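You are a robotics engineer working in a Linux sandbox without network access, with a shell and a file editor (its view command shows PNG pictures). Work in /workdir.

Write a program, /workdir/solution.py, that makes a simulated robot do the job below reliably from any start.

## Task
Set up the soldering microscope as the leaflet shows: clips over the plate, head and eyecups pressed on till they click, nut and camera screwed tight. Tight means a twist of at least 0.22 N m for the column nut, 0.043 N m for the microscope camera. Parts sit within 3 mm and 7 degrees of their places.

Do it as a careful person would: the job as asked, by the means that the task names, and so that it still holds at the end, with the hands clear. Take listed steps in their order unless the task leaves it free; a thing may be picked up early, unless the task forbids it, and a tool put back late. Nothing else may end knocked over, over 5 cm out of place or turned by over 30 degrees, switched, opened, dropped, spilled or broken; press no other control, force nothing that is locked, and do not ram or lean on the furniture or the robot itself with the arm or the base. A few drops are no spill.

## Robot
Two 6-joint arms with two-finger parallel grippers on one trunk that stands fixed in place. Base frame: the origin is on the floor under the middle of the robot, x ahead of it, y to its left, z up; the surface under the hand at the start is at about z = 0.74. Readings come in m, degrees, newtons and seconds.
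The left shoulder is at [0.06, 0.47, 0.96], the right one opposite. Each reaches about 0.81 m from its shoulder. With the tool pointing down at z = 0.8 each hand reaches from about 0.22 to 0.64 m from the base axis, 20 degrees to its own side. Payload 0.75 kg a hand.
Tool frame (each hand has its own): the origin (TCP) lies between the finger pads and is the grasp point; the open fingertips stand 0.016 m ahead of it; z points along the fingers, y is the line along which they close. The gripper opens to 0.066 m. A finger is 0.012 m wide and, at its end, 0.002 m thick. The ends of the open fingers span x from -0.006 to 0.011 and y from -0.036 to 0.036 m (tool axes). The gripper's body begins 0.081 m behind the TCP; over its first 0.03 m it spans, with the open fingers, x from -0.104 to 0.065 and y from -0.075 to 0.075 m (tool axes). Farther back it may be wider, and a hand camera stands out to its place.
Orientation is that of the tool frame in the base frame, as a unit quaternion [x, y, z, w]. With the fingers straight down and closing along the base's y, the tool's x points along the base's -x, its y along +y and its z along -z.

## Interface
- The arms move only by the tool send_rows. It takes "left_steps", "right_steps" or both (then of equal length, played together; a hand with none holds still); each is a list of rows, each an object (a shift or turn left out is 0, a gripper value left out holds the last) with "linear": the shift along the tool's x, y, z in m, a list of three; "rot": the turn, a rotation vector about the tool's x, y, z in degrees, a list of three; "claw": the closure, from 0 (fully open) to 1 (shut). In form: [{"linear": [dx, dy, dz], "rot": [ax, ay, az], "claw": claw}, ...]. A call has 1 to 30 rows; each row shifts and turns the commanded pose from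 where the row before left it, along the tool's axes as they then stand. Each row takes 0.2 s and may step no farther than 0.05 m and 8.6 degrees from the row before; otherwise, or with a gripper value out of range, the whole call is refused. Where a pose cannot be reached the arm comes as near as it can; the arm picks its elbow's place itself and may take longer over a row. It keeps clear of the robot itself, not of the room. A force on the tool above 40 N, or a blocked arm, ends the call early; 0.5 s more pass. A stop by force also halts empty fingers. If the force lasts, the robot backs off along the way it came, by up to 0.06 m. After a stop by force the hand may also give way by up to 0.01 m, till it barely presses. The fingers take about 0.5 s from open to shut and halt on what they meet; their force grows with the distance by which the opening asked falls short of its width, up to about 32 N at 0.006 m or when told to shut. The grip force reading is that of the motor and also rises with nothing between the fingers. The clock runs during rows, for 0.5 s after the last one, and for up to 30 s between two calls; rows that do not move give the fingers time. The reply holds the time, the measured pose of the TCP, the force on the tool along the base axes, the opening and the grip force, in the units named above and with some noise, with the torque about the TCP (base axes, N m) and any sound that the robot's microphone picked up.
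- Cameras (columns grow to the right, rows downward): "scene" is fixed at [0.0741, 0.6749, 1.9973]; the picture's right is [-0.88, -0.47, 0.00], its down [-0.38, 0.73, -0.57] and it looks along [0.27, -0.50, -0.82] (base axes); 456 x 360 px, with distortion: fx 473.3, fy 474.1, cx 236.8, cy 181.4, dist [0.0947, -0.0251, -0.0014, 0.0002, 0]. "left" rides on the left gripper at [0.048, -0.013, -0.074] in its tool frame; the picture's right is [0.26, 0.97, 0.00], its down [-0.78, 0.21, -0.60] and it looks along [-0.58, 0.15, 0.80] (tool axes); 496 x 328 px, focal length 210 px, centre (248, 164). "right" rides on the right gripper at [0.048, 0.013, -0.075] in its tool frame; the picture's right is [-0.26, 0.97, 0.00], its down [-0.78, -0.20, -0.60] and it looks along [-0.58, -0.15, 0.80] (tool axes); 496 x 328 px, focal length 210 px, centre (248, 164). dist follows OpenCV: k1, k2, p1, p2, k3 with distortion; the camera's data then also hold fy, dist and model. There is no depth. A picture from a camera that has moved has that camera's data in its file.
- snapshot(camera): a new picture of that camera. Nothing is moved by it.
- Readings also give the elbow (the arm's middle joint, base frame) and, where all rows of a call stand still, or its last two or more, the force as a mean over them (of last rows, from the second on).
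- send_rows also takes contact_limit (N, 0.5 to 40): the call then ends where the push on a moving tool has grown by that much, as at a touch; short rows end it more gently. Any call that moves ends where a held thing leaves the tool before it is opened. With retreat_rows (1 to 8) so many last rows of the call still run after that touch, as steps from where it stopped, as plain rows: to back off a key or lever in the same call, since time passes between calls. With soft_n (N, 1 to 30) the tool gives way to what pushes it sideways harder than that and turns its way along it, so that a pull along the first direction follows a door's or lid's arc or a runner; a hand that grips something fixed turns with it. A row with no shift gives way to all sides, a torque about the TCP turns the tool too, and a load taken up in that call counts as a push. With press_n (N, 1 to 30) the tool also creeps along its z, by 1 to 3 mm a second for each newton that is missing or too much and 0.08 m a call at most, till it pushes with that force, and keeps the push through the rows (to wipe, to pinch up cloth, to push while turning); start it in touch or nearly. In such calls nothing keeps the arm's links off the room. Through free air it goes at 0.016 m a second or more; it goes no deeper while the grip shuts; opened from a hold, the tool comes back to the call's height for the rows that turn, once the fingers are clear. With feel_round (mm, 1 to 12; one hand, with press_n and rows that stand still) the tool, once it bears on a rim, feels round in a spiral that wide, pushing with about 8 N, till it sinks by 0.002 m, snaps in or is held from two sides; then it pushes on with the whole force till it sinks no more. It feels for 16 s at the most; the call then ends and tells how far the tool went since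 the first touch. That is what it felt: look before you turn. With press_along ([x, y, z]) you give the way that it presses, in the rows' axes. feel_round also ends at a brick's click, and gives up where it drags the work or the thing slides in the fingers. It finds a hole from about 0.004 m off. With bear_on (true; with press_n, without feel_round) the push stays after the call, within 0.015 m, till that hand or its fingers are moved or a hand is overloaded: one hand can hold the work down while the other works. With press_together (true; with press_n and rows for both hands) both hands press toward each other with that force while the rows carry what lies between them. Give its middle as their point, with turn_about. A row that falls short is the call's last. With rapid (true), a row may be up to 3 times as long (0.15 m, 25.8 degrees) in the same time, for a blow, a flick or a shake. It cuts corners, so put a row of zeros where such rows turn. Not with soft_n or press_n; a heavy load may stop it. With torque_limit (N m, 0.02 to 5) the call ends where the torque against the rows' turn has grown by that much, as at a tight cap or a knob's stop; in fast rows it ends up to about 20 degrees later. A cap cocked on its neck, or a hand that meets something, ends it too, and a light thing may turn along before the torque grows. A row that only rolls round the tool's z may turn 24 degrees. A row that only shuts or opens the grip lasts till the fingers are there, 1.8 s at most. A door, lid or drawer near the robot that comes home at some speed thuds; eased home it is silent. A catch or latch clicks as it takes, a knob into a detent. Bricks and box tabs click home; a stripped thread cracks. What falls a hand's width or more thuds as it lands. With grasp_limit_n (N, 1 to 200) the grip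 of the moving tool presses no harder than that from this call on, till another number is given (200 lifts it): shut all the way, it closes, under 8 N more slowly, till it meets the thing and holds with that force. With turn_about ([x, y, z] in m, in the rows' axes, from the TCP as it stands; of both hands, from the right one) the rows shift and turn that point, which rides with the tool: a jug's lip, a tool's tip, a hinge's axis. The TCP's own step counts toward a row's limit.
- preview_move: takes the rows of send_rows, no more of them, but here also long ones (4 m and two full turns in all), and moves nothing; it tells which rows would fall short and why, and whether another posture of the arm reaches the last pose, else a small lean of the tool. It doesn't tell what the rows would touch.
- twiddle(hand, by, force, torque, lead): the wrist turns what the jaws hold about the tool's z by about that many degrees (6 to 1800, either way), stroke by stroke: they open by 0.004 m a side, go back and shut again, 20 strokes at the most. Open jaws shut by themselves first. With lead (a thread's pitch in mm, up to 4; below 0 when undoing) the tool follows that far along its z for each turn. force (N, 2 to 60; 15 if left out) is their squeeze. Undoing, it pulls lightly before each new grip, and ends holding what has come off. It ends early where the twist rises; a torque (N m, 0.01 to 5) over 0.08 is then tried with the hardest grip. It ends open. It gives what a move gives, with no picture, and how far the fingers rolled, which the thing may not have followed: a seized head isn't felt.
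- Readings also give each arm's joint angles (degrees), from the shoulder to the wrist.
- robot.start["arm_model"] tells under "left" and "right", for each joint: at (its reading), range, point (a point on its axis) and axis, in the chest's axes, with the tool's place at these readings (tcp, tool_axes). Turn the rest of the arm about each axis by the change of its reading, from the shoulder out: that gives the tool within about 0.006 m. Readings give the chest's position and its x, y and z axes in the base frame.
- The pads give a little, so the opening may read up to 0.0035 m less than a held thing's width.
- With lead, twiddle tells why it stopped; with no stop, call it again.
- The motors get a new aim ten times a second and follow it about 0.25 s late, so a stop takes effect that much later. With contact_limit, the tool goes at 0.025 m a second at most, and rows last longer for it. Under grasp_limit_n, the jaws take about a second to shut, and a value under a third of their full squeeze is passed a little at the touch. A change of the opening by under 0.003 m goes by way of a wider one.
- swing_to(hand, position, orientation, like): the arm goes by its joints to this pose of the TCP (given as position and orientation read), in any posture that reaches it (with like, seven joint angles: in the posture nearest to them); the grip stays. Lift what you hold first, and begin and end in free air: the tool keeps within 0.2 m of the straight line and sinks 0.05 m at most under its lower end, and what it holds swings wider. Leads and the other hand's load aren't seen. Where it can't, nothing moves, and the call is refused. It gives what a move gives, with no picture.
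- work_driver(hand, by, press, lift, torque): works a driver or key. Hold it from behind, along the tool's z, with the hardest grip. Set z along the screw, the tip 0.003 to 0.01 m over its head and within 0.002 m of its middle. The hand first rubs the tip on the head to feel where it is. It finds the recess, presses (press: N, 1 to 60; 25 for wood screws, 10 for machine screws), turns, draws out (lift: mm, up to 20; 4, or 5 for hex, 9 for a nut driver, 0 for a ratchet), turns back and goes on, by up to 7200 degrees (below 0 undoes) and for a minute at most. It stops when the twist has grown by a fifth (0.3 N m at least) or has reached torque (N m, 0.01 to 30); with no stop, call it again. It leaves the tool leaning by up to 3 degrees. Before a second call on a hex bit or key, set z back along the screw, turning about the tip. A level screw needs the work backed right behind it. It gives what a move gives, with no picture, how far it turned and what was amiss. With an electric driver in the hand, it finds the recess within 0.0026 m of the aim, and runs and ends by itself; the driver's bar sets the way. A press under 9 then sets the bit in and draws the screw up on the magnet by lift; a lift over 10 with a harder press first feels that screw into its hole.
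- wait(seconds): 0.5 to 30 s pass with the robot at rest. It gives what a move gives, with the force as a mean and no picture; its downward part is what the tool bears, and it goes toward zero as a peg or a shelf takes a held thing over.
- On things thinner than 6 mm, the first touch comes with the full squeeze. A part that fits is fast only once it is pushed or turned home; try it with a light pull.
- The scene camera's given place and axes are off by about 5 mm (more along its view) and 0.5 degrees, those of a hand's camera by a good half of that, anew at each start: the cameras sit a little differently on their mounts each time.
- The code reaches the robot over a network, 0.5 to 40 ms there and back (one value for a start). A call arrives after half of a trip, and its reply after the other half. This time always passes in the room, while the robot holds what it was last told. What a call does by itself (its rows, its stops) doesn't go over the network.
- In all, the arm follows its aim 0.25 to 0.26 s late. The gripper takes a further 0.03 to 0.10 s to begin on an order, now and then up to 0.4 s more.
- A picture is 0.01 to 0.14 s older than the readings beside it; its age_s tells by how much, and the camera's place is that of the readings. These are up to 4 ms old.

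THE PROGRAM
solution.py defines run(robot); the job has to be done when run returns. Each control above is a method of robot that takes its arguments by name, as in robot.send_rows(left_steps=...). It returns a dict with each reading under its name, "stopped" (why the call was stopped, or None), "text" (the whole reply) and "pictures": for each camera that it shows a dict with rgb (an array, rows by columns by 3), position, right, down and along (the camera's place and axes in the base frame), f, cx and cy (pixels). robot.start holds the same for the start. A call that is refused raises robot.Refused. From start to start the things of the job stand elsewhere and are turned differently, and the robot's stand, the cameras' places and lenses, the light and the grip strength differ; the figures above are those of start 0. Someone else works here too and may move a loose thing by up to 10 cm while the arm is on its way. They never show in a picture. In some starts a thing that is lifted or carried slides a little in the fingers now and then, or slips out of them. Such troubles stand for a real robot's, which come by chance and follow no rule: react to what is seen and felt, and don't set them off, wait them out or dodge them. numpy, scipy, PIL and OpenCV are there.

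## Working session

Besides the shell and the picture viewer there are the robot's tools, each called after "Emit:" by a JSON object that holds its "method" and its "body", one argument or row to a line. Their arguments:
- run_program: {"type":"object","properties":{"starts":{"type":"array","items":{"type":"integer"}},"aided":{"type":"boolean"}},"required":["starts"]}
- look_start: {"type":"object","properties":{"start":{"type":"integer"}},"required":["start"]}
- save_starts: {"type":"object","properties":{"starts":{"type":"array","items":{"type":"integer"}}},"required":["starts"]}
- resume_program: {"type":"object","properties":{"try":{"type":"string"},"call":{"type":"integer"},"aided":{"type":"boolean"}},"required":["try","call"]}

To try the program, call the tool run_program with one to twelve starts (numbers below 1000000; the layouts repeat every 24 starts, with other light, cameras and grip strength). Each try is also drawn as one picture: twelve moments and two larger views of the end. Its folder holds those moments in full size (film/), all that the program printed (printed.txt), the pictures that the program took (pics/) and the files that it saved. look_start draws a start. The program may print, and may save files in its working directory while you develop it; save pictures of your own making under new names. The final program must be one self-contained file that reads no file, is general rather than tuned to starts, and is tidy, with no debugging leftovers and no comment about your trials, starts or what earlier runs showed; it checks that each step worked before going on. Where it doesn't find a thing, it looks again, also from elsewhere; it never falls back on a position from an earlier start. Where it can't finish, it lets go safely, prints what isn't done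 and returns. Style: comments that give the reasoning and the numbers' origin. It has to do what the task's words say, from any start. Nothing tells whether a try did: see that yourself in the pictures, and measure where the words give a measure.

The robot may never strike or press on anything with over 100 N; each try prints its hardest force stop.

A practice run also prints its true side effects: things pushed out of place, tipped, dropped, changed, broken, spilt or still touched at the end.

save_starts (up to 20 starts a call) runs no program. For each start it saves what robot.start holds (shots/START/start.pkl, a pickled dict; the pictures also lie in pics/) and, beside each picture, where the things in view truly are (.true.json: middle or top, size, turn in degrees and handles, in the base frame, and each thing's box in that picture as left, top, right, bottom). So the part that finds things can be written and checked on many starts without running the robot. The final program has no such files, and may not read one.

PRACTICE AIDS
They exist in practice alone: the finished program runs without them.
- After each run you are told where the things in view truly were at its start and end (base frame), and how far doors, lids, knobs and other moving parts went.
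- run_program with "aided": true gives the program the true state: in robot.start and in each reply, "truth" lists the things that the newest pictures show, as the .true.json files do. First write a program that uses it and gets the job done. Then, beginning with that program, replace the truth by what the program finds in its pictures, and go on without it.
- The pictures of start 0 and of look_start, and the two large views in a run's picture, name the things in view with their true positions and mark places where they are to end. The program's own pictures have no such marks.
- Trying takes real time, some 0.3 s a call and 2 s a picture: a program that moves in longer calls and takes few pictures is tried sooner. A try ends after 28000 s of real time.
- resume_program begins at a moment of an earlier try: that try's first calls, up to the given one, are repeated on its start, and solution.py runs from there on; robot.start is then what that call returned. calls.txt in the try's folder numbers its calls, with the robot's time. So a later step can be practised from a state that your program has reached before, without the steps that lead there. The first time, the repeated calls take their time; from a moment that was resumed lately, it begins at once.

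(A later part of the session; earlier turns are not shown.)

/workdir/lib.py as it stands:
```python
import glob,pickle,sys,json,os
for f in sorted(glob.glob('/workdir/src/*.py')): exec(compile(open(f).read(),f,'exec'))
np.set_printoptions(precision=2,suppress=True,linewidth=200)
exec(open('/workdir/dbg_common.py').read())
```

```bash
cd /workdir; cat src/j_plan.py src/k_skills.py
```

```text
# ---------------------------------------------------------------- choosing arm and grasp

PLAY = 9 * MM                                   # the least by which the fingers open beyond a part


class Site:
    """A pose at which a part is taken up or put down, and what each grasp costs there.
    The part comes and goes along `way`, over the length `run`."""

    def __init__(self, scene, part, T, way=EZ, run=25 * MM, variants=None):
        self.scene, self.part, self.T, self.way, self.run = scene, part, T, way, run
        self.variants = part.spins if variants is None else variants
        self.known = {}

    def costs(self, arm, wanted):
        """For the wanted grasps (a mask): the least cost of each, and the variant of the pose that has it."""
        grasps = self.part.grasps
        cost, choice = self.known.setdefault(arm, (np.full(len(grasps), np.nan), np.zeros(len(grasps), int)))
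        new = np.flatnonzero(wanted & np.isnan(cost))
        if len(new):
            tools = self.T @ self.variants @ np.array([grasps[k].T for k in new])[:, None]
            table = self.rate(arm, tools.reshape(-1, 4, 4)).reshape(len(new), -1)
            cost[new], choice[new] = table.min(1), table.argmin(1)
        return np.where(wanted, cost, np.inf), choice

    def rate(self, arm, tools, margin=2.5 * MM):
        """Little room in the joints, little clearance, a hand that lies flat and a laden shoulder all cost."""
        along = [pose(None, self.way * self.run * u) @ tools for u in (0.35, 1)]
        q = arm.angles(np.array([tools, tools @ at(z=-20), tools @ at(z=-45), *along]))
        room = arm.room(q).min(0)
        cost, alive = np.full(len(tools), np.inf), np.flatnonzero((room > 3) & (tools[:, 2, 2] < 0.1))
        gap = np.full(len(tools), np.inf)
        for k, allowance in enumerate(np.array([0, 3, 6, 0, 4]) * MM):
            gap[alive] = np.minimum(gap[alive], arm.gaps(q[k, alive], min(self.part.width + PLAY, arm.WIDEST), skip=[self.part],
                                                         tips=2 * MM) - allowance)
            alive = alive[gap[alive] > margin]
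        q = q[0, alive]
        cost[alive] = (np.maximum(22 - room[alive], 0) ** 2 / 60 + np.maximum(9 - gap[alive] / MM, 0) ** 2 / 10
                       + 1.5 * (1 + tools[alive, 2, 2]) + 0.1 * q[:, 3] ** 2 + 0.05 * q[:, 5] ** 2
                       + 2 * np.maximum(0.4 - arm.spare(q, self.part), 0))
        return cost


def lying_at(scene, part):
    """Where a loose part is now, with all the ways in which that pose can be read."""
    variants = part.spins
    if part.round:                              # one of its spins has the fingers close exactly level
        variants = turn(EZ, heading(part.T[2, :2])) @ variants
    if part.flip is not None:
        variants = np.concatenate([variants, variants @ part.flip])
    return Site(scene, part, part.T, variants=variants)


def seat_of(scene, part):
    return Site(scene, part, part.seat, part.seat[:3, 2], part.entry + 22 * MM)


class Move:
    """The cheapest way for one arm to carry a part from one site to another."""

    def __init__(self, source, target, arms, shunned=()):
        self.source, self.target, self.cost = source, target, np.inf
        part = source.part
        own = np.array([grasp.cost for grasp in part.grasps])
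        for arm in arms:
            first, second = (target, source) if target.known and not source.known else (source, target)
            total = own + first.costs(arm, own < np.inf)[0]
            total += second.costs(arm, total < self.cost)[0]
            for other, grasp in shunned:        # what went wrong before is tried again only for want of better
                total += 2.5 * (other is arm) * np.array([np.allclose(g.T, grasp.T, atol=0.1) for g in part.grasps])
            k = total.argmin()
            if total[k] < self.cost:
                self.cost, self.arm, self.grasp = total[k], arm, part.grasps[k]
                self.taken, self.given = (site.variants[site.known[arm][1][k]] for site in (source, target))


def free_spots(scene, part, reach):
    """Flat places on the board and the table with nothing within `reach`."""
    spots = apply(scene.board.T, grid(np.arange(*WORK_X, .012), np.arange(*WORK_Y, .012), [0]))
    rim = turns(EZ, range(0, 360, 45))[:, :3, 0] * (min(reach, 30 * MM) + 4 * MM)
    ground = np.array([scene.ground(spots + offset) for offset in rim])
    spots[:, 2] = ground[0]
    on_bench = apply(inv(scene.board.T), spots)[:, 0] > WORK_X[0] + reach + 15 * MM
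    spots = spots[on_bench & (np.ptp(ground, axis=0) == 0) & (np.abs(apply(inv(scene.board.T), spots)[:, 1]) < 0.5)]
    column = spots[:, None] + np.outer([6, 30, 60], EZ) * MM
    gaps = scene.clearance(column, 0, [scene.table, scene.board, part], horizon=reach + 30 * MM) - reach
    return spots[gaps > 8 * MM], gaps[gaps > 8 * MM]


def rests(scene, part, rng):
    """Places where a part can be set down to be grasped anew, in the ways that it stands or lies still."""
    lies = [] if part.shape is CLIP else [np.eye(4)]
    if abs(part.T[2, 2]) < 0.6:
        lies.append(pose(align(part.T[:3, 2], part.T[:3, 2] * [1, 1, 0]) @ part.T[:3, :3]))
    elif part.T[2, 2] < 0 and part.flip is None:
        lies.append(turn(EY, 90))
    sites = []
    for lie in lies:
        spots, gaps = free_spots(scene, part, np.linalg.norm(apply(lie, part.skin - part.shape.middle)[:, :2], axis=1).max())
        # Where both arms reach, and in each arm's easy reach; roomy places first.
        far = np.array([np.linalg.norm(spots - arm.chain.shoulder, axis=1) for arm in scene.arms])
        merits, chosen = [far.max(0)] * 4 + [np.abs(one - 0.53) + 0.1 * far.max(0) for one in far] * 2, []
        for merit in merits:
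            merit = merit - 3 * gaps + sum(np.linalg.norm(spots - spots[k], axis=1) < 0.05 for k in chosen)
            chosen += [merit.argmin()] if len(spots) else []
        count = 1 if part.round and lie[2, 2] > 0.9 else 2 if len(part.spins) == 4 and lie[2, 2] > 0.9 else 5
        for k in chosen:
            for T in turns(EZ, rng.uniform(0, 360) + np.arange(count) * (45 if count == 2 else 72)) @ lie:
                T[:3, 3] = spots[k] - T[:3, :3] @ part.shape.middle
                T[2, 3] += spots[k, 2] - apply(T, part.shape.vertices)[:, 2].min()
                sites.append(Site(scene, part, T))
    if part.shape is CLIP:                      # it swivels in its hole, so it may go in askew
        for T in part.seat @ turns(EZ, [-90, -60, -30, 30, 60, 90]):
            sites.append(Site(scene, part, T, EZ, part.entry + 22 * MM))
    return sites


def next_move(scene, part, rng, shunned):
    """Straight to the seat if that is easy; else to the rest from which the whole way is cheapest."""
    here, seat = lying_at(scene, part), seat_of(scene, part)
    best = Move(here, seat, scene.arms, shunned)
    least = best.cost
    if least > 9:
        for rest in rests(scene, part, rng):
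            there = Move(here, rest, scene.arms, shunned)
            if there.cost + 4 < least:
                # A rest with no way on still counts if it stands the part up or brings it nearer.
                gain = 5 * (rest.T[2, 2] - part.T[2, 2]) + 10 * np.linalg.norm(part.T[:2, 3] - seat.T[:2, 3]) \
                    - 10 * np.linalg.norm(rest.T[:2, 3] - seat.T[:2, 3])
                total = there.cost + 4 + min(Move(rest, seat, scene.arms).cost, 60 - 5 * gain)
                if total < least:
                    best, least = there, total
    if least == np.inf:
        raise Trouble(f"no hand can take the {part.name} where it lies")
    best.final = best.target is seat
    return best


# ---------------------------------------------------------------- taking a part up

class Lost(Trouble):
    """A part is not where it was believed to be."""


def observe(arm, loose, earlier=(), slid=1.0, reaches=(5, 3, 2)):
    """Takes a picture and fits the camera, the loose things and the held part to it; `slid` scales how far
    that part may have moved in the fingers. Returns the view and the share of edges found of each thing."""
    scene, view, part = arm.scene, arm.look(), arm.held
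    # Work shifts the stand on the board and swings the focus arm on its column, each with all that it bears.
    bases = {scene.stand: information(scene.stand.T, (0.3, 0.3, 0.01), (0.01, 0.01, 0.15))}
    bases.update({thing: information(thing.T, 0.05, (0.03, 0.03, 0.3)) for thing in scene.parts if thing.shape is ARM and thing.mounted})
    view.info, loose = view.info / 2, {**bases, **loose}
    if part is not None:
        in_hand = Thing(part.shape, inv(arm.cal.mount) @ arm.hold)
        view.near.append(in_hand)
        # The pads fix it across them, and it turns most easily about the line between them.
        loose[in_hand] = information(inv(arm.cal.mount), (slid, 0.4, slid), (0.5 + 0.7 * slid, 2.5 * slid, 0.5 + 0.7 * slid),
                                     in_hand.T[:3, :3] @ arm.pinch)
    marks = scene.marks + [thing for thing in scene.parts if thing.mounted]
    found = fit([*earlier, view], [thing for thing in scene.things if thing is not part], loose, marks, reaches)
    arm.local = view.T @ inv(arm.cal.tool(view.q) @ arm.cal.mount)
    if part is not None:
        arm.hold, found[part] = arm.cal.mount @ in_hand.T, found[in_hand]
        part.T = arm.tool() @ arm.hold
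    return view, found


def lose(scene, part, how):
    scene.parts.remove(part)
    part.fasten(None)
    return Lost(f"the {part.name} {how}")


def sight(arm, part, shift_mm, turn_deg, reaches, earlier=()):
    """Fits a part that may be off by so much; returns the view and the share of the part's edges found."""
    view, found = observe(arm, {part: information(part.T, shift_mm, turn_deg, part.T[:3, :3] @ part.shape.middle)},
                          earlier, reaches=reaches)
    return view, found[part][0]


def locate(arm, part, earlier=()):
    """Refines a part's pose from near by, or finds that it has gone. A mounted one can only turn and rise."""
    if part.mounted:
        part.settle(part.offset()[1])
        return sight(arm, part, 1, (1, 1, 12), (10, 6, 3, 2))[0]
    before = part.T.copy()
    for doubt in ((2, 5, (7, 4, 2, 2)), (6, 12, (16, 10, 5, 3, 2))):
        view, share = sight(arm, part, *doubt, earlier)
        if share > 0.5:
            return view
        part.T = before.copy()
    raise lose(arm.scene, part, "is not where it was")


def is_seated(arm, part):
    """Whether a part that was let go sits in its place. One picture tells little of depth and tilt, so a
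    free fit that strays still counts if the part fits the picture as well in its seat."""
    height = part.short if part.tight else 0
    freely = sight(arm, part, 2, 4, (7, 4, 2, 2))[1]
    seen, (aside, up, tilt, turned) = part.T.copy(), part.offset()
    part.settle(height)
    if not (freely > 0.45 and aside < 2.5 * MM and abs(up - height) < 2.5 * MM and tilt < 5):
        if sight(arm, part, 0.8, (1, 1, 3), (4, 2, 2))[1] < max(freely - 0.07, 0.4):
            part.fasten(None)
            part.T = seen
            locate(arm, part)
            return False
        turned = part.offset()[3]
        part.settle(height)
    if part.shape is CLIP and abs(turned) > 4:          # nothing holds it to its direction
        part.fasten(None)
    return part.mounted


def widest_opening(arm, part, tools):
    """How far the fingers can be open at these poses without coming much nearer to the part's neighbours."""
    q, openings = arm.angles(np.array(tools)), np.minimum(part.width + np.array([60, 24, 16, 12, 9]) * MM, arm.WIDEST)
    if np.isnan(q).any():
        raise NoWay(f"the {arm.side} arm does not reach the {part.name}")
    gaps = np.array([arm.gaps(q, opening, skip=[part], tips=2 * MM).min() for opening in openings])
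    return openings[np.argmax(gaps >= min(gaps.max() - 0.5 * MM, 8 * MM))]


def close_in(arm, part, aim, opening=None):
    """Brings the open fingers round a part, to the pose that `aim` gives for where it is seen."""
    def tool(back):
        tips = apply(aim(), hand_balls(part.width)[:, :3])
        low = (tips[:, 2] - arm.scene.ground(tips)).min()
        return moved(aim(), max(1 * MM - low, 0) * EZ) @ at(z=-back)

    wide = opening or widest_opening(arm, part, [tool(45), tool(20)])
    if wide < arm.opening - 3 * MM:
        arm.grip(wide)
    arm.travel(tool(45))
    if wide > arm.opening + 3 * MM:
        arm.grip(wide)
    planned = part.T.copy()
    first = locate(arm, part)
    if np.linalg.norm(apply(part.T, part.skin) - apply(planned, part.skin), axis=1).max() > 9 * MM:
        raise Trouble(f"the {part.name} lies otherwise than it seemed to")
    arm.engaged = part
    arm.line(tool(20), 8 * MM)
    locate(arm, part, [first])
    narrower = opening or min(widest_opening(arm, part, [tool(10), tool(0)]), part.width + 24 * MM)
    if narrower < arm.opening - 3 * MM:
        arm.grip(narrower)
    arm.reach(tool(8), 5 * MM)
    if arm.reach(tool(0), 3 * MM) > 3.5 * MM:
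        raise Trouble(f"the fingers do not get round the {part.name}")


def close_on(arm, part):
    arm.grip(0)
    if not -5 * MM < arm.opening - part.width < 2.5 * MM:
        raise Trouble(f"the fingers missed the {part.name}")


def withdraw(arm):
    """Opens the fingers and backs them away from a part."""
    part, here = arm.engaged, arm.tool()
    opening = min(widest_opening(arm, part, [here, here @ at(z=-15)]), part.width + 16 * MM)
    arm.held = None
    if arm.opening < opening - 2 * MM:
        arm.grip(opening)
    arm.slack.forget(1)
    arm.engaged = None
    arm.line(here @ at(z=-12), 4 * MM, free=False)
    arm.line(here @ at(z=-40), 12 * MM)


def take(arm, part, grasp):
    """Grasps a part and lifts it clear."""
    close_in(arm, part, lambda: part.T @ grasp.T)
    # Closing centres the part between the pads and squares it to them; along them it stays as it was.
    seen = difference(inv(arm.tool()) @ part.T @ pose(None, grasp.pinch), inv(grasp.T) @ pose(None, grasp.pinch))
    hold = twist(inv(grasp.T) @ pose(None, grasp.pinch), seen * [1, 0, 1, 0, 1, 0]) @ pose(None, -grasp.pinch)
    close_on(arm, part)
    arm.held, arm.hold, arm.pinch, arm.source, arm.retried = part, hold, grasp.pinch, part.T, 0
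    arm.slack.forget(1)
    lift_clear(arm)
    check_hold(arm, {}, 1.5)


def lift_clear(arm):
    """Draws the held part out of its seat, or up from the bench and from what holds it there."""
    part = arm.held
    aside, up, tilt, _ = part.offset()
    if aside < 8 * MM and tilt < 20 and -5 * MM < up < part.entry + 10 * MM:
        arm.line(moved(arm.tool(), (part.entry + 20 * MM - up) * part.seat[:3, 2]), 5 * MM, free=False)
    elif apply(part.T, part.skin)[:, 2].min() < TABLE_Z + 35 * MM:
        arm.hoist(30 * MM)


def check_hold(arm, loose, slid):
    """Makes sure that the part is still in the fingers, and measures how."""
    part, hold = arm.held, arm.hold
    poses_before = {thing: thing.T for thing in loose}
    if arm.opening > part.width - 7 * MM:
        for scale, reaches in ((slid, (6, 3, 2)), (5, (20, 12, 6, 3, 2))):
            arm.hold = hold
            for thing, T in poses_before.items():
                thing.T = T
            if observe(arm, loose, slid=scale, reaches=reaches)[1][part][0] > 0.45:
                return
        arm.hold = hold
        return
    arm.held = arm.engaged = None
    raise lose(arm.scene, part, "slipped out of the fingers")


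# ---------------------------------------------------------------- putting it in its place

class Placing:
    """A held part on its way into a seat or onto a rest. Heights are measured from there along the way in."""

    def __init__(self, arm, site, final):
        self.arm, self.part, self.site, self.final = arm, arm.held, site, final
        self.parent = self.part.parent if final else arm.scene.stand
        self.entry, self.short = site.run - 22 * MM, self.part.short * final
        costs = site.rate(arm, site.T @ site.variants @ inv(arm.hold), margin=0)
        if costs.min() == np.inf:
            raise NoWay(f"as it is held, the {self.part.name} cannot be put there")
        self.on_parent = inv(self.parent.T) @ site.T @ site.variants[costs.argmin()]
        self.way_on_parent = self.parent.T[:3, :3].T @ site.way

    @property
    def goal(self):
        return self.parent.T @ self.on_parent

    @property
    def way(self):
        return self.parent.T[:3, :3] @ self.way_on_parent

    @property
    def height(self):
        return (self.part.T[:3, 3] - self.goal[:3, 3]) @ self.way

    def tool(self, height, aside=(0, 0), spin=0):
        return moved(self.goal @ shift(*aside) @ turn(EZ, spin), height * self.way) @ inv(self.arm.hold)

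    def look(self, slid):
        """Higher up, the play of the seats below adds up; the part that takes this one is fitted within that play."""
        parent, loose = self.parent, {}
        if parent.shape not in (STAND, ARM):
            parent.settle()
            loose = {parent: information(parent.T, (0.7, 0.7, 0.4), (0.4, 0.4, 1), parent.T[:3, :3] @ parent.shape.middle)}
        check_hold(self.arm, loose, slid)

    def approach(self):
        self.arm.travel(self.tool(self.entry + 22 * MM))
        self.look(1.5)
        self.arm.line(self.tool(self.entry + 9 * MM), 5 * MM)
        self.look(0.5)

    def touch(self):
        self.arm.line(self.tool(self.entry + 3.5 * MM), 2.5 * MM)
        self.arm.line(self.tool(self.entry - 5.5 * MM), 2 * MM, free=False)

    def enter(self):
        """Lowers the part past the seat's mouth. On the rim it is stirred; if that fails, it is lifted and aimed anew."""
        arm, inside = self.arm, max(self.entry - 2.8 * MM, self.short + 1.0 * MM)
        for attempt in range(5):
            self.touch()
            if self.height > inside:
                self.stir(3 + attempt / 2, (2 + attempt / 2) * MM)
            if self.height < inside:
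                return
            arm.line(self.tool(self.entry + 9 * MM), 4 * MM, free=False)
            self.look(1)
        raise Trouble(f"the {self.part.name} does not go in")

    def lower(self):
        """Slides the part down until it stops; a key finds its slot by a twist to and fro."""
        arm = self.arm
        if self.height > self.short + 14 * MM:
            arm.line(self.tool(self.short + 9 * MM), 8 * MM, free=False)
        arm.line(self.tool(self.short - 3 * MM), 3 * MM, free=False)
        for attempt in range(4):
            self.look(0.7)
            if self.height < self.short + np.clip(self.entry / 5, 2 * MM, 4 * MM):
                return
            self.stir(3 + attempt, (1 + attempt) * MM, 0 if self.part.round else 3 + attempt)
            arm.line(self.tool(max(self.height - 9 * MM, self.short - 3 * MM)), 3 * MM, free=False)
        raise Trouble(f"the {self.part.name} sticks")

    def stir(self, newtons, radius, spin=0.0, turns=2):
        """Presses while the hand circles about the aim and twists to and fro; the soft arm lets the seat guide the part."""
        u = np.arange(1, 7 * turns + 2) / (7 * turns + 1)
        swell, angle = np.minimum(1, 2.5 * np.sin(np.pi * u)), 2 * np.pi * turns * u
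        path = self.arm.angles(np.array([self.tool(self.height, k * radius * np.array([np.cos(a), np.sin(a)]), k * spin * np.sin(1.5 * a))
                                         for k, a in zip(swell, angle)]))
        if np.isnan(path).any():
            raise NoWay(f"the {self.arm.side} arm does not reach that far")
        self.arm.play(path, push=self.arm.torque(path, -newtons * self.way, np.zeros(3)), free=False)

    def click(self):
        """Sets the part on its catch, squares it there and presses harder and harder until the catch is heard."""
        arm, before = self.arm, self.arm.snaps
        for attempt in range(3):
            self.touch()
            self.look(0.7)
            for _ in range(3):
                on_rim = self.height > self.entry - 1.3 * MM
                if arm.snaps > before or not on_rim and abs(self.part.offset()[3]) < 2:
                    break
                self.stir(2, 2 * MM * on_rim, turns=1 + on_rim)
                self.look(2)
            for newtons in (2, 5, 9, 13, 16, 19, 21, 23, 24):
                if arm.snaps == before:
                    self.stir(newtons, 0, turns=1)
            self.stir(1, 0, turns=1)
            self.look(1.5)
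            if arm.snaps > before or self.height < 0.8 * MM:
                return
            arm.line(self.tool(self.entry + 9 * MM), 4 * MM, free=False)
            self.look(1.5)
        raise Trouble(f"the {self.part.name} does not click")
```

```bash
cd /workdir; cat dbg_common.py dbg.py x3.py off.py
```

```text
def draw(v,things,wanted,s=2):
    im=cv2.resize((255*(v.rgb[...,::-1]/255.)**.75).astype('u1'),None,fx=s,fy=s,interpolation=cv2.INTER_CUBIC)
    o=Outline(v,things,list(wanted),spacing=2); off,cr=o.search(v,2); ok=((cr>.2)&(np.abs(off)<.9)).any(1)
    for p,su,k in zip(o.uv,o.sure,ok): cv2.circle(im,tuple(((p+.5)*s*16-8).astype(int)),14,((0,255,0) if su else (255,255,0)) if k else ((0,0,255) if su else (255,0,255)),-1,cv2.LINE_AA,4)
    return im
def tile(P,n):
    h=max(p.shape[0] for p in P); w=max(p.shape[1] for p in P)
    P=[np.pad(p,((0,h-p.shape[0]),(0,w-p.shape[1]),(0,0))) for p in P]
    P=P+[P[0]*0+255]*(-len(P)%n); return np.vstack([np.hstack(P[i:i+n]) for i in range(0,len(P),n)])
def mmdeg(d): return np.r_[d[:3]/MM,d[3:]/DEG]
STANDS={0:(.442,-.099),1:(.342,.05),22:(.342,.05),7:(.442,.05),11:(.442,.05),8:(.342,.15),13:(.342,.15),9:(.392,.05),18:(.392,.05),10:(.392,-.2),16:(.392,-.2),20:(.392,-.2),15:(.392,.1),23:(.392,.1),19:(.392,-.1)}
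def stand_of(s): return np.r_[STANDS.get(s%24,(.392,0)),.748]
class Fake:
    def __init__(s,n): s.start=pickle.load(open(f'/workdir/shots/{n}/start.pkl','rb'))

# ================= practice harness =================
import pickle,sys,os,traceback
np.set_printoptions(precision=1,suppress=True,linewidth=200)
class Tap:
    def __init__(s,robot,n=0): s.r=robot; s.n=n; s.start=robot.start; s.Refused=robot.Refused; s.truth={}
    def __getattr__(s,k):
        f=getattr(s.r,k)
        def g(**a):
            s.n+=1; o=f(**a); s.last=o
            if o.get('truth'): s.truth=o['truth']
            extra={k:v for k,v in o.items() if not k.startswith(('left_','right_','chest')) and k not in('t','text','pictures','truth','stopped','taken') and 'allow' not in k}
            extra={k:v for k,v in extra.items() if not k.startswith('stop')}
            if extra or o.get('stopped'): log('REPLY',k,o.get('stopped'),extra)
            return o
        return g
DBG=dict(t0=time.time(),ims=[],log=None)
def log(*a):
    r=DBG['robot']; print(f'[{r.n}]',*a,file=DBG['log'],flush=True)
def say(*a):
    log(*a); print(f"[{DBG['robot'].n}]",*a)
def state(job):
    sc=job.scene; K=job.kit
    return dict(n=job.robot.n,start=DBG['start'],board=sc.board.T,stand=sc.stand.T,leaflet=None if sc.leaflet is None else sc.leaflet.T,
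      parts=[dict(T=p.T,mounted=p.mounted,done=p.done,inscene=p in sc.parts) for p in K],
      arms=[dict(values=a.cal.values,spread=a.cal.spread,samples=[(v.q,v.T,v.covariance) for v in a.cal.samples],slack=(a.slack.state,a.slack.spread),command=a.command,
        held=None if a.held is None else K.index(a.held),hold=a.hold,pinch=a.pinch,local=a.local) for a in sc.arms])
def checkpoint(job,name):
    pickle.dump(state(job),open(f'ck_{job.robot.n}.pkl','wb')); log('CHECKPOINT',name,f"real {time.time()-DBG['t0']:.0f}s")
def restore(robot,S):
    now=robot.start; robot.start=S['start']; job=Job(robot); sc=job.scene; sc.set_board(S['board']); sc.leaflet=None if S['leaflet'] is None else Thing(LEAFLET,S['leaflet'],'leaflet')
    sc.stand.T=S.get('stand',S['board'])
    for p,e in zip(job.kit,S['parts']):
        p.T=e['T']
        p.done=e.get('done',e['mounted'] and not(p.tight and p.offset()[1]>2*MM))
        if e['mounted']: p.settle(p.offset()[1] if p.tight and p.offset()[1]>2*MM else 0)
        if e['inscene']: sc.parts.append(p)
    class V: pass
    for a,e in zip(sc.arms,S['arms']):
        a.cal.set(e['values']); a.cal.spread=e['spread']
        for q,T,c in e['samples']: v=V(); v.q,v.T,v.covariance=q,T,c; a.cal.samples.append(v)
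        a.slack.state,a.slack.spread=e['slack']; a.command,a.hold,a.pinch,a.local=[e[k] for k in('command','hold','pinch','local')]
        a.held=None if e['held'] is None else job.kit[e['held']]
        if now is not None: a.read(now)
    return job
def start_no(): return int(os.path.basename(os.getcwd()).split('start')[1].split('_')[0])
def vs_truth(p):
    job=DBG['job']; T=[x for x in (job.robot.truth or []) if x['name']==p.name]
    if not T: return ''
    c=apply(inv(job.scene.board.T),p.middle)+stand_of(start_no())+[0,.001,0]; e=min(T,key=lambda x:np.linalg.norm(x['centre']-c))
    return f"truth-me {(e['centre']-c)/MM} tilt {e['tilt']}/{angle_between(p.T[:3,2],EZ):.0f}"
def flush_images():
    if DBG['ims']: cv2.imwrite(f"im_{DBG['robot'].n}.jpg",cv2.resize(tile(DBG['ims'],3),None,fx=.7,fy=.7,interpolation=cv2.INTER_AREA)); DBG['ims']=[]
_observe=observe
def observe(arm,loose,earlier=(),slid=1.0,reaches=(5,3,2)):
    b={t:t.T.copy() for t in loose}; h=None if arm.held is None else arm.hold.copy()
    v,f=_observe(arm,loose,earlier,slid,reaches); q=arm.cal.tool(arm.q)
    s=f'look local {mmdeg(difference(arm.local@q,q))} stand {mmdeg(difference(arm.scene.stand.T,arm.scene.board.T))[[0,1,5]]} {f[arm.scene.stand][0]:.2f}'
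    for t in loose: s+=f' | {t.name} {f[t][0]:.2f}/{f[t][1]} d{mmdeg(difference(t.T,b[t]))} {vs_truth(t)}'
    if h is not None: P=pose(None,arm.pinch); s+=f' | held {f[arm.held][0]:.2f}/{f[arm.held][1]} d{mmdeg(difference(arm.hold@P,h@P))} {vs_truth(arm.held)}'
    log(s); sc=arm.scene; K=DBG['job'].kit
    pickle.dump(dict(n=DBG['robot'].n,rgb=v.rgb,f=v.f,centre=v.centre,T=v.T,info=v.info,prior=v.prior,mount=arm.cal.mount,opening=arm.opening,board=sc.board.T,stand=sc.stand.T,parts=[(p.T,p in sc.parts,p.mounted) for p in K],
        held=None if arm.held is None else K.index(arm.held),hold=arm.hold,loose=[K.index(t) for t in loose if t in K],truth=DBG['robot'].truth),open('obs.pkl','ab'))
    im=draw(v,[t for t in sc.things if t is not arm.held],list(loose)+v.near[1:]+sc.marks,2)[:520,130:860].copy(); cv2.putText(im,str(DBG['robot'].n),(5,25),0,.8,(0,255,255),2); DBG['ims'].append(im)
    if len(DBG['ims'])>=9: flush_images()
    return v,f
_line=Arm.line
def line(self,T,step=15*MM,free=True):
    a=self.tool(); _line(self,T,step,free); log(f'  line {np.linalg.norm(T[:3,3]-a[:3,3])/MM:.0f} miss',mmdeg(difference(self.tool(),T)),'F',np.array(self.reply[self.side+'_wrist_force']))
Arm.line=line
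_learn=Slack.learn
def learn(self,w,load,way,lag):
    arm=[a for a in DBG['job'].scene.arms if a.slack is self][0]
    if arm.held is not None:
        r=(lag-self.lag(w,load,way)+self.state[:,2])*np.abs(way); g=load/arm.held.mass/STIFFNESS*np.abs(way); W=g/self.SCATTER**2
        if W@g>0: log(f'   mass {arm.held.name} {arm.held.mass+W@r/(W@g):.2f} +- {(W@g)**-.5:.2f}')
    _learn(self,w,load,way,lag)
Slack.learn=learn
_grip=Arm.grip
def grip(self,opening,**k):
    a=self.tool(); _grip(self,opening,**k); log(f'  grip {opening/MM:.1f} -> {self.opening/MM:.1f}',self.reply[self.side+'_finger_force'],mmdeg(difference(self.tool(),a)))
Arm.grip=grip
def _wrapP(name):
    f=getattr(Placing,name)
    def g(self,*a,**k):
        h=self.height; r=f(self,*a,**k)
        log(f' {name}{tuple(round(x,4) for x in a)} h {h/MM:.1f} -> {self.height/MM:.1f} off',mmdeg(difference(self.part.T,self.goal))[[0,1,3,4,5]],'F',np.array(self.arm.reply[self.arm.side+'_wrist_force'])); return r
    setattr(Placing,name,g)
for _n in('touch','enter','lower','stir','click'): _wrapP(_n)
_settle=Part.settle
def settle(self,height=0.):
    o=self.offset()
    if not self.mounted and 'job' in DBG: log('settle',self.name,np.array([o[0]/MM,o[1]/MM,o[2],o[3]]))
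    _settle(self,height)
Part.settle=settle
_next=next_move
def next_move(scene,part,rng,shunned):
    t=time.time(); m=_next(scene,part,rng,shunned); say('PLAN',part.name,m.arm.side,f'cost {m.cost:.1f} lean {m.grasp.lean} final {m.final} {time.time()-t:.0f}s'); return m
_once=Stroke.once; _sweep=Stroke.sweep
def sweep_(self,a,b,free):
    _sweep(self,a,b,free)
    if not free: DBG['taus']=DBG.get('taus','')+f" {np.array(self.arm.reply[self.arm.side+'_moment'])@self.arm.tool()[:3,2]:.2f}/{self.arm.opening/MM:.1f}"
def once(self):
    DBG['taus']=''; a=self.start; r=_once(self); T=[(x['centre'],x['yaw']) for x in DBG['robot'].truth or [] if x['name'] in(self.part.name,self.part.parent.name)]
    log(f'STROKE {self.arm.side} lean {self.grasp.lean} {a:.0f}->{r[1]:.0f} slip {r[0]} h {self.part.offset()[1]/MM:.1f}',DBG['taus'],T); return r
Stroke.once=once; Stroke.sweep=sweep_
_print=print
def print(*a,**k):
    if 'file' not in k and DBG['log'] and not str(a[0]).startswith('['): log('PRINT',*a); a=(f"[{DBG['robot'].n}]",)+a
    _print(*a,**k)
def begin(robot,resume=None):
    DBG['log']=open('log.txt','w'); S=None if resume is None else pickle.load(open(resume,'rb'))
    DBG['robot']=r=Tap(robot,S['n'] if S else 0); DBG['start']=S['start'] if S else robot.start
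    DBG['job']=job=restore(r,S) if S else Job(r); return job
def report(job):
    for p in job.kit:
        if p.mounted: log('  ',p.name,'off seat',mmdeg(difference(p.T,p.seat))[:3],f'tilt {angle_between(p.T[:3,2],p.seat[:3,2]):.1f}')
def run(robot):
    job=begin(robot,RESUME)
    try:
        if not RESUME:
            job.survey(); say('survey',[round(getattr(p,'score',0),2) for p in job.kit],len(job.scene.parts)); checkpoint(job,'survey')
        for k in STEPS:
            p=job.kit[k]; job.complete(p); flush_images(); checkpoint(job,p.name)
    except Exception: say(traceback.format_exc()[-200:])
    flush_images(); report(job)
from lib import *
import pickle,glob
_d=open('/workdir/dbg.py').read(); exec(_d[_d.index('def restore'):_d.index('def start_no')])
def load_ck(f):
    S=pickle.load(open(f,'rb'))
    class R: start=None
    return restore(R,S)
def obs(run):
    f=open(glob.glob(f'/workdir/runs/{run}_*')[0]+'/obs.pkl','rb'); O=[]
    while True:
        try: O.append(pickle.load(f))
        except EOFError: return O
```

```bash
cd /workdir; cat src/h_survey.py src/i_find.py
```

```text
# ---------------------------------------------------------------- a first look round

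WORK_X, WORK_Y = (-0.19, 0.38), (-0.59, 0.59)           # the bench within the arms' reach, in the board's axes


def sweep(view, things, movers, xs, ys, yaws):
    """Slides things that share a pose over the table to where their edges fit a picture best."""
    T = movers[0].T
    for blur in (2.5, 1.2):
        outline = Outline(view, things, movers, spacing=3, most=40)
        tried = grid(xs, ys, yaws)
        places = poses(turns(EZ, tried[:, 2])[:, :3, :3] @ T[:3, :3], T[:3, 3] + tried * [1, 1, 0])
        scores = edge_scores(view, outline, inv(view.T) @ places @ inv(T) @ view.T, blur)
        T = places[scores.argmax()]
        for thing in movers:
            thing.T = T.copy()
        xs, ys, yaws = (np.linspace(-1.5, 1.5, 13) * (line[1] - line[0]) for line in (xs, ys, yaws))
    return scores.max()


def find_board(view, scene):
    """The board with the stand, and the leaflet, in the scene camera's picture."""
    scene.set_board(shift(0.42, 0, TABLE_Z + BOARD_THICKNESS))
    things = [scene.trunk] + scene.fixed
    score = sweep(view, things, scene.marks, np.arange(-.16, .17, .012), np.arange(-.36, .37, .012), np.arange(-30, 31, 2.5))
    scene.set_board(scene.board.T)
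    leaflet = Thing(LEAFLET, scene.board.T @ at(180, 300, -8), "leaflet")
    leaflet_score = sweep(view, things + [leaflet], [leaflet], np.arange(-.15, .16, .012), np.arange(-.24, .25, .012),
                          np.arange(-30, 31, 3))
    scene.leaflet = leaflet if leaflet_score > 0.2 else None
    return score, leaflet_score


def in_sight(arm, q, points):
    """Which points the hand's camera would show in these postures, with their offsets from it."""
    cameras = arm.cal.tool(q) @ arm.cal.mount
    offsets = points - cameras[:, None, :3, 3]
    local = offsets @ cameras[:, :3, :3]
    u, v = (local[..., k] / np.maximum(local[..., 2], 1e-4) for k in (0, 1))
    # The open fingers leave free the picture's top and a strip down its middle.
    free = (v < -0.28) | (np.abs(u) < 0.24)
    return free & (np.abs(u) < 1.1) & (np.abs(v) < 0.72) & (local[..., 2] > 0.04), offsets


def outlooks(arm, centres, distances, rng):
    """Free postures from which the hand's camera looks at these points from various sides."""
    count = len(centres)
    outward = np.degrees(np.arctan2(*(centres - arm.chain.shoulder)[:, 1::-1].T))
    T = (turns(EZ, outward + rng.uniform(-70, 70, count)) @ turns(EY, 180 - rng.uniform(-15, 55, count))
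         @ turns(EZ, rng.uniform(-100, 100, count)))
    ray = arm.cal.mount[:3, :3] @ unit([0, -0.45, 1])
    T[:, :3, 3] = centres - np.einsum("nij,nj->ni", T[:, :3, :3], arm.cal.mount[:3, 3] + np.outer(distances, ray))
    q = arm.angles(T)
    return q[(arm.room(q) > 8) & (np.abs(q[:, 3]) < 80 * DEG) & (np.abs(q[:, 5]) < 130 * DEG)]


def plan_survey(arms, scene, spots, views, count, distances, rng):
    """Postures that, added to some views, see each of the spots from near by and from several sides."""
    def sightings(arm, q):
        seen, offsets = in_sight(arm, q, spots)
        far, ray = np.linalg.norm(offsets, axis=2), unit(offsets)
        return (np.eye(3) - ray[..., None] * ray[..., None, :]) * (seen * (0.3 / np.maximum(far, 0.2)) ** 3)[..., None, None]

    options, gains, balls = [], [], hand_balls(Arm.WIDEST)
    for arm in arms:
        q = outlooks(arm, spots[rng.integers(len(spots), size=2500)], rng.uniform(*distances, 2500), rng)
        # Parts may stand anywhere: the hand stays 25 mm above the tallest.
        q = q[(carry(arm.cal.tool(q), balls[:, :3])[..., 2] - balls[:, 3]).min(1) > TABLE_Z + 0.123][:300]
        q = q[arm.gaps(q, Arm.WIDEST) > 25 * MM]
        gains.append(sightings(arm, q))
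        options += [(arm, posture) for posture in q]
    gains, chosen = np.concatenate(gains), []
    known = sum((sightings(view.arm, view.q[None])[0] for view in views), np.tile(0.3 * np.eye(3), (len(spots), 1, 1)))
    for _ in range(min(count, len(options))):
        best = np.trace(np.linalg.inv(known + gains), axis1=2, axis2=3).sum(1).argmin()
        known, gains[best] = known + gains[best], 0
        chosen.append(options[best])
    return chosen


def in_turn(postures, start):
    """Orders postures so that each is near the one before."""
    left, ordered = list(postures), []
    while left:
        start = left.pop(int(np.argmin([np.abs(q - start).max() for q in left])))
        ordered.append(start)
    return ordered


def orient(view, scene):
    """Fits a hand camera's pose to the board and the stand, and teaches its arm. Returns whether that worked."""
    view.arm.expect(view)
    doubt = 2.5 * np.degrees(np.sqrt(np.diag(np.linalg.inv(view.info))[3:].max()))
    if doubt > 1.5:
        aim_camera(view, scene.things, scene.marks, min(np.ceil(doubt) + 1, 8))
    view.info = np.linalg.inv(np.linalg.inv(view.info) + 25 * UNMODELLED)
    found = fit([view], scene.things, {}, scene.marks, (8, 5, 3, 2) if doubt > 1.5 else (5, 3, 2))
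    share, count = np.array(list(found.values())).T
    good = count.sum() > 60 and share @ count > 0.45 * count.sum()
    if good:
        view.arm.cal.learn([view])
    return good


def tour(scene, planned):
    """Takes a picture from each planned posture."""
    views = []
    for arm in sorted(scene.arms, key=lambda arm: arm.parked):
        for k, posture in enumerate(in_turn([q for owner, q in planned if owner is arm], arm.q)):
            try:
                scene.use(arm).travel(posture, anchored=k == 0)
            except NoWay:
                continue
            views.append(arm.look())
            orient(views[-1], scene)
    for view in views:
        view.arm.expect(view)
        view.info = None
    return views


def bench_spots(scene):
    spots = apply(scene.board.T, grid(np.arange(*WORK_X, .045)[:-1] + .03, np.arange(*WORK_Y, .045)[:-2] + .05, [0.02]))
    near = np.min([np.linalg.norm(spots - arm.chain.shoulder, axis=1) for arm in scene.arms], 0) < 0.74
    return spots[near & (scene.clearance(spots[:, None] + 0.08 * EZ, 0.04, [scene.stand] + scene.parts) > 0)]


def first_survey(scene, rng):
    """Pictures of the whole bench from the hands' cameras, which are calibrated on the way."""
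    planned = []
    for arm in scene.arms:
        # The stand has the most edges, so the first looks go to it, from sides as different as may be.
        q = outlooks(arm, np.tile(apply(scene.stand.T, [-0.03, 0, 0.02]), (600, 1)), rng.uniform(0.27, 0.33, 600), rng)
        q = q[(arm.gaps(q, Arm.WIDEST) > 29 * MM) & (arm.cal.tool(q)[:, 2, 3] > TABLE_Z + 0.18)]
        planned += [(arm, q[k]) for k in (np.abs(q[:, 5]).argmin(), q[:, 5].argmin(), q[:, 5].argmax())]
    views = tour(scene, planned)
    views += tour(scene, plan_survey(scene.arms, scene, bench_spots(scene), views, 16, (0.24, 0.36), rng))
    for view in views:
        orient(view, scene)
    for view in views:
        view.arm.expect(view)
        view.info = None
    if scene.leaflet is not None:
        fit(views, scene.things, {scene.leaflet: information(scene.leaflet.T, (15, 15, 2), (0.5, 1.5, 3))}, (), (12, 8, 4, 2))
    return views


# ---------------------------------------------------------------- finding the parts

PALETTE = np.array([WHITE, BLACK, RED, YELLOW, GREEN, BLUE, NAVY, STEEL], float)


def tint(rgb):
    """A colour as its hue (three shares of its brightness) and the logarithm of that brightness."""
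    lifted = np.asarray(rgb, np.float32)[..., :3] + 14          # keeps the hue of dark pixels calm
    level = lifted.mean(-1, keepdims=True)
    return np.concatenate([lifted / level, np.log(level)], -1)


def likeness(seen, wanted, darker, lighter, hue):
    """0 to 1: whether a tint can be the wanted one, in shade or in full light."""
    hue = hue + 0.22 * np.linalg.norm(wanted[..., :3] - 1, axis=-1)
    level = seen[..., 3] - wanted[..., 3]
    off = np.maximum(np.maximum(-level - darker, level - lighter), 0) / 0.13
    return np.exp(-0.5 * (((seen[..., :3] - wanted[..., :3]) ** 2).sum(-1) / hue ** 2 + off ** 2))


def palette_table():
    """How well each colour, in steps of 4, matches each of the palette; sides get as little as a fifth of the light."""
    seen = tint(np.indices((64,) * 3).reshape(3, -1).T * 4 + 2)
    dimmest = [0.6, 0.1, 0.25, 0.35, 0.2, 0.35, 0.2, 0.3]
    return np.stack([np.max([likeness(seen, tint(colour * light), 0.15, 0.15, 0.07) for light in np.geomspace(low, 1.25, 6)], 0)
                     for colour, low in zip(PALETTE, dimmest)], -1)


MATCHES = palette_table()


def evidence(view, scene):
    """For each pixel: how much it speaks for (up to 1) or against (to -1) an unknown thing of each
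    colour of the palette, and the depth of the known thing behind it (0 where it tells nothing)."""
    width, height = view.size
    uv = grid(np.arange(0, height, 2), np.arange(0, width, 2))[:, ::-1] + 0.5
    placed = view.placed(scene.things)
    depth, colour, which = cast(view, placed, uv)
    plain = np.isin(which, [k for k, (thing, _) in enumerate(placed) if thing in (scene.table, scene.board, scene.stand)])
    gain = np.median(lookup(view.rgb, uv)[plain] / colour[plain, :3], 0) if plain.sum() > 300 else np.ones(3)
    rgb = np.clip(view.rgb / gain, 0, 255).astype(np.uint8)

    def full(values):
        return cv2.resize(values.astype(np.float32).reshape((height + 1) // 2, (width + 1) // 2, -1), (width, height),
                          interpolation=cv2.INTER_NEAREST)

    seen, expected = tint(rgb), tint(full(colour[:, :3]))
    match = MATCHES[(rgb >> 2) @ np.array([4096, 64, 1])]
    usual = likeness(seen, expected, 0.55, 0.2, 0.045)[..., None]
    votes = match * (1 - usual) - usual * (1 - match)
    # Steel, and white in the shade, are as grey as the board; they show by streaks where the board is smooth.
    level = cv2.cvtColor(rgb, cv2.COLOR_RGB2GRAY)
    streaks = cv2.absdiff(level, cv2.medianBlur(level, 11)) / (level + np.float32(14))
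    smooth = usual[..., 0] * np.exp(-0.5 * (cv2.GaussianBlur(streaks, (0, 0), 0.8) / 0.06) ** 2)
    votes[..., -1] = match[..., -1] * (1 - smooth) - smooth
    votes[..., 0] = match[..., 0] * (1 - smooth) - smooth * (1 - 0.6 * match[..., 0])
    # Along the known things' own edges a pixel's doubt in their places would pass for something new.
    busy = cv2.morphologyEx(expected, cv2.MORPH_GRADIENT, np.ones((5, 5))).max(-1) > 0.1
    return votes, np.where(busy, 0, full(np.where(plain, depth, 0)))


class Volume:
    """For each 4 mm cell over the bench and each colour: whether the pictures agree that it is there."""

    STEP = 4 * MM

    def __init__(self, scene, views):
        self.scene, self.corner = scene, scene.board.T @ shift(WORK_X[0], WORK_Y[0], -6 * MM)
        self.size = (np.array([np.ptp(WORK_X), np.ptp(WORK_Y), 0.1]) / self.STEP).astype(int)
        cells = np.indices(self.size, np.float32).reshape(3, -1) * np.float32(self.STEP)
        votes, weights = np.zeros((cells.shape[1], len(PALETTE)), np.float32), np.zeros(cells.shape[1], np.float32)
        for view in views:
            said, depth = evidence(view, scene)
            M = (inv(view.T) @ self.corner).astype(np.float32)
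            x, y, z = M[:3, :3] @ cells + M[:3, 3:]
            scale = np.float32(view.f) / np.maximum(z, 0.02)
            u, v = x * scale + np.float32(view.centre[0] + 0.5), y * scale + np.float32(view.centre[1] + 0.5)
            cell = np.flatnonzero((z > 0.04) & (z < 0.6) & (u >= 0) & (u < view.size[0]) & (v >= 0) & (v < view.size[1]))
            pixel = v[cell].astype(int) * view.size[0] + u[cell].astype(int)
            open_to = z[cell] < depth.ravel()[pixel]
            cell, pixel = cell[open_to], pixel[open_to]
            weight = np.minimum(0.28 / z[cell], 1.3) ** 2
            votes[cell] += said.reshape(-1, len(PALETTE))[pixel] * weight[:, None]
            weights[cell] += weight
        votes /= weights[:, None] + 0.8
        if scene.leaflet is not None:           # its prop stands behind it
            behind, aside, _ = apply(inv(scene.leaflet.T) @ self.corner, cells.T).T
            votes[(behind > -8 * MM) & (np.abs(aside) < 0.225)] = -0.3
        self.votes = np.ascontiguousarray(votes.T).reshape(-1, *self.size)

    def scores(self, T, points, colours):
        """The mean vote for coloured points at each of many poses."""
        where = carry(inv(self.corner) @ T, points) / self.STEP
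        total = sum(map_coordinates(self.votes[k], np.moveaxis(where[:, colours == k], -1, 0), order=1).sum(1)
                    for k in set(colours))
        return total / len(points)

    def clear(self, thing):
        """Takes away the votes that a newly found thing accounts for."""
        middle = apply(inv(self.corner), thing.middle) / self.STEP
        reach = thing.shape.radius / self.STEP + 2
        cells = grid(*[np.arange(max(0, int(m - reach)), min(n, int(m + reach) + 1)) for m, n in zip(middle, self.size)])
        inside = cells[thing.shape.distance(apply(inv(thing.T) @ self.corner, cells * self.STEP)) < 4 * MM].astype(int)
        self.votes[(slice(None), *inside.T)] = -0.3

    def peaks(self, colours, count):
        """The places where the votes for some colours are thickest, 30 mm apart at least."""
        strength = np.maximum(self.votes[colours].max(0) - 0.1, 0) ** 2
        plan, found = cv2.GaussianBlur(strength.sum(2), (0, 0), 1.5), []
        least = max(0.04 * plan.max(), 0.004)
        while len(found) < count and plan.max() > least:
            i, j = np.unravel_index(plan.argmax(), plan.shape)
            found.append(np.array([i, j, strength[max(i - 2, 0):i + 3, max(j - 2, 0):j + 3].sum((0, 1)).argmax()]))
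            cv2.circle(plan, (int(j), int(i)), int(30 * MM / self.STEP), 0, -1)
        return apply(self.corner, np.reshape(found, (-1, 3)) * self.STEP)

    def guesses(self, shape, key, rng):
        """The likeliest distinct poses of a shape, whose colour `key` stands out most, best first."""
        points, colours = speckles(shape, 160)
        key = (PALETTE == key).all(1).argmax()
        n, seeds = 9000 if np.abs(shape.middle[:2]).max() > MM else 3000, []
        for peak in self.peaks([key], 12):
            # Random poses that put a point of that colour there: upright, lying, upside down or leaning.
            lean = rng.choice([0, 90, 180], n, p=[0.5, 0.4, 0.1]) + rng.normal(size=n) * rng.choice([2, 22], n, p=[0.65, 0.35])
            R = Rotation.from_euler("ZYZ", np.c_[rng.uniform(0, 360, n), lean, rng.uniform(0, 360, n)], degrees=True).as_matrix()
            place = peak + rng.normal(size=(n, 3)) * 3 * MM - np.einsum("nij,nj->ni", R, rng.choice(points[colours == key], n))
            place[:, 2] = self.scene.ground(place + R @ shape.middle) - (R[:, 2] @ points.T).min(1)
            T = poses(R, place)
            seeds += list(T[distinct(T, self.scores(T, points[::3], colours[::3]), shape, 3)])
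        if not seeds:
            return []
        T = np.array(seeds)
        best = self.scores(T, points, colours)
        for size in np.geomspace(1, 0.15, 8):
            step = rng.normal(size=(len(T) * 30, 6)) * size * np.repeat([3 * MM, 9 * DEG], 3)
            nudge = poses(Rotation.from_rotvec(step[:, 3:]).as_matrix(), step[:, :3])
            tried = T.repeat(30, 0) @ pose(None, shape.middle) @ nudge @ pose(None, -shape.middle)
            scores = self.scores(tried, points, colours).reshape(len(T), 30)
            better = scores.max(1) > best
            T[better] = tried[scores.argmax(1) + 30 * np.arange(len(T))][better]
            best = np.maximum(best, scores.max(1))
        return [T[k] for k in distinct(T, best, shape, 10) if best[k] > 0.5 * best.max()]


def speckles(shape, count):
    """Points on a shape with the numbers of their colours in the palette."""
    points, faces = shape.surface(count)
    return points, np.linalg.norm(tint(shape.colours[faces])[:, None] - tint(PALETTE), axis=2).argmin(1)


def distinct(T, scores, shape, count):
    """The best of many poses that differ in place, in their axis or in the lie of what sticks out."""
    tips = carry(T, np.array([[0, 0, 0], [0, 0, 2 * shape.middle[2]], shape.middle * [3, 3, 1]]))
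    scores, chosen = scores.copy(), []
    while len(chosen) < count and scores.max() > -np.inf:
        chosen.append(scores.argmax())
        apart = np.linalg.norm(tips - tips[chosen[-1]], axis=2).max(1)
        scores[(apart < 0.5 * shape.radius) & (T[:, :3, 2] @ T[chosen[-1], :3, 2] > 0.7)] = -np.inf
    return chosen


def best_views(views, thing, count):
    """The views that show a thing largest, clear of the fingers."""
    points, worth = apply(thing.T, thing.shape.surface(12)[0]), []
    for view in views:
        local = apply(inv(view.T), points)
        uv = view.pixels(local)
        free = view.inside(uv) & (local[:, 2] > 0.03)
        if free.any():
            free &= cast(view, [(t, t.T) for t in view.near], uv.clip(0, view.size))[2] < 0
        worth.append(free.mean() / np.linalg.norm(local, axis=1).mean())
    return [views[k] for k in np.argsort(worth)[::-1][:count] if worth[k] > 0.6]


def recognise(part, guesses, volume, views, scene):
    """Puts a part at the best of some guessed poses and their twins, and returns how convincing that is:
    the share of its edges that the pictures show, half its colours' votes, less for not resting on anything."""
    others, points = [t for t in scene.things if t is not part], speckles(part.shape, 700)

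    def judged(T):
        part.T = T
        share, count = fit(best_views(views, part, 5), others + [part], {part: information(T, 6, 15)}, (), (6, 3, 2))[part]
        skin = apply(part.T, part.shape.vertices)
        afloat = abs((skin[:, 2] - scene.ground(skin)).min())
        colour = volume.scores(part.T[None], *points)[0]
        return share * count / (count + 25) + 0.5 * colour - np.clip(20 * afloat - 0.05, 0, 0.15), part.T

    results = [(0.0, part.T)]
    for T in guesses:
        results.append(judged(T))
        if results[-1][0] > 0.9:
            break
    score, T = max(results, key=lambda result: result[0])
    if score > 0.35 and len(part.twins):
        twins = T @ part.twins
        results += [judged(twins[k]) for k in np.argsort(-volume.scores(twins, *points))[:5]]
    score, part.T = max(results, key=lambda result: result[0])
    if part.flip is not None and part.T[2, 2] < 0:
        part.T = part.T @ part.flip
    return score


def identify(wanted, views, scene, rng, bar):
    """Looks for parts in some views; those that convince are put into the scene. Plain colours go first, then
    big parts before small ones, which would fit inside them. Returns the votes that are left over."""
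    earlier = [part for part in wanted if part in scene.parts]
    scene.parts = [part for part in scene.parts if part not in wanted]
    volume = Volume(scene, views)
    wanted = sorted(wanted, key=lambda part: (part not in earlier, part.key in (BLACK, STEEL), -part.shape.areas.sum()))
    for part in wanted + wanted:                # a second turn has fewer rivals
        if part in scene.parts:
            continue
        score = recognise(part, [part.T], volume, views, scene) if part in earlier else 0
        if score < bar:
            score = recognise(part, volume.guesses(part.shape, part.key, rng), volume, views, scene)
        part.score = score
        if score > bar and all(other.shape.distance(apply(inv(other.T), part.middle[None]))[0] > 0 for other in scene.parts):
            scene.parts.append(part)
            volume.clear(part)
    return volume


def find_parts(wanted, views, scene, rng, rounds):
    """Finds parts in the views at hand, then checks them, and seeks the rest, in closer ones."""
    for turn_number in range(rounds):
        volume = identify(wanted, views, scene, rng, max(0.7 - 0.04 * turn_number, 0.55))
        missing = [part for part in wanted if part not in scene.parts]
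        if turn_number > 0:
            wanted = missing
        if not wanted or turn_number == rounds - 1:
            break
        spots = [part.middle for part in wanted if part not in missing]
        if missing:
            if len(spots):
                volume = Volume(scene, views)
            spots += list(volume.peaks(np.arange(len(PALETTE)), 2 + 2 * len(missing)))
        if spots:
            count = int(np.clip(len(spots) * 0.8, 2, 14))
            views = views + tour(scene, plan_survey(scene.arms, scene, np.array(spots), views, count, (0.17, 0.27), rng))
    return not missing
```

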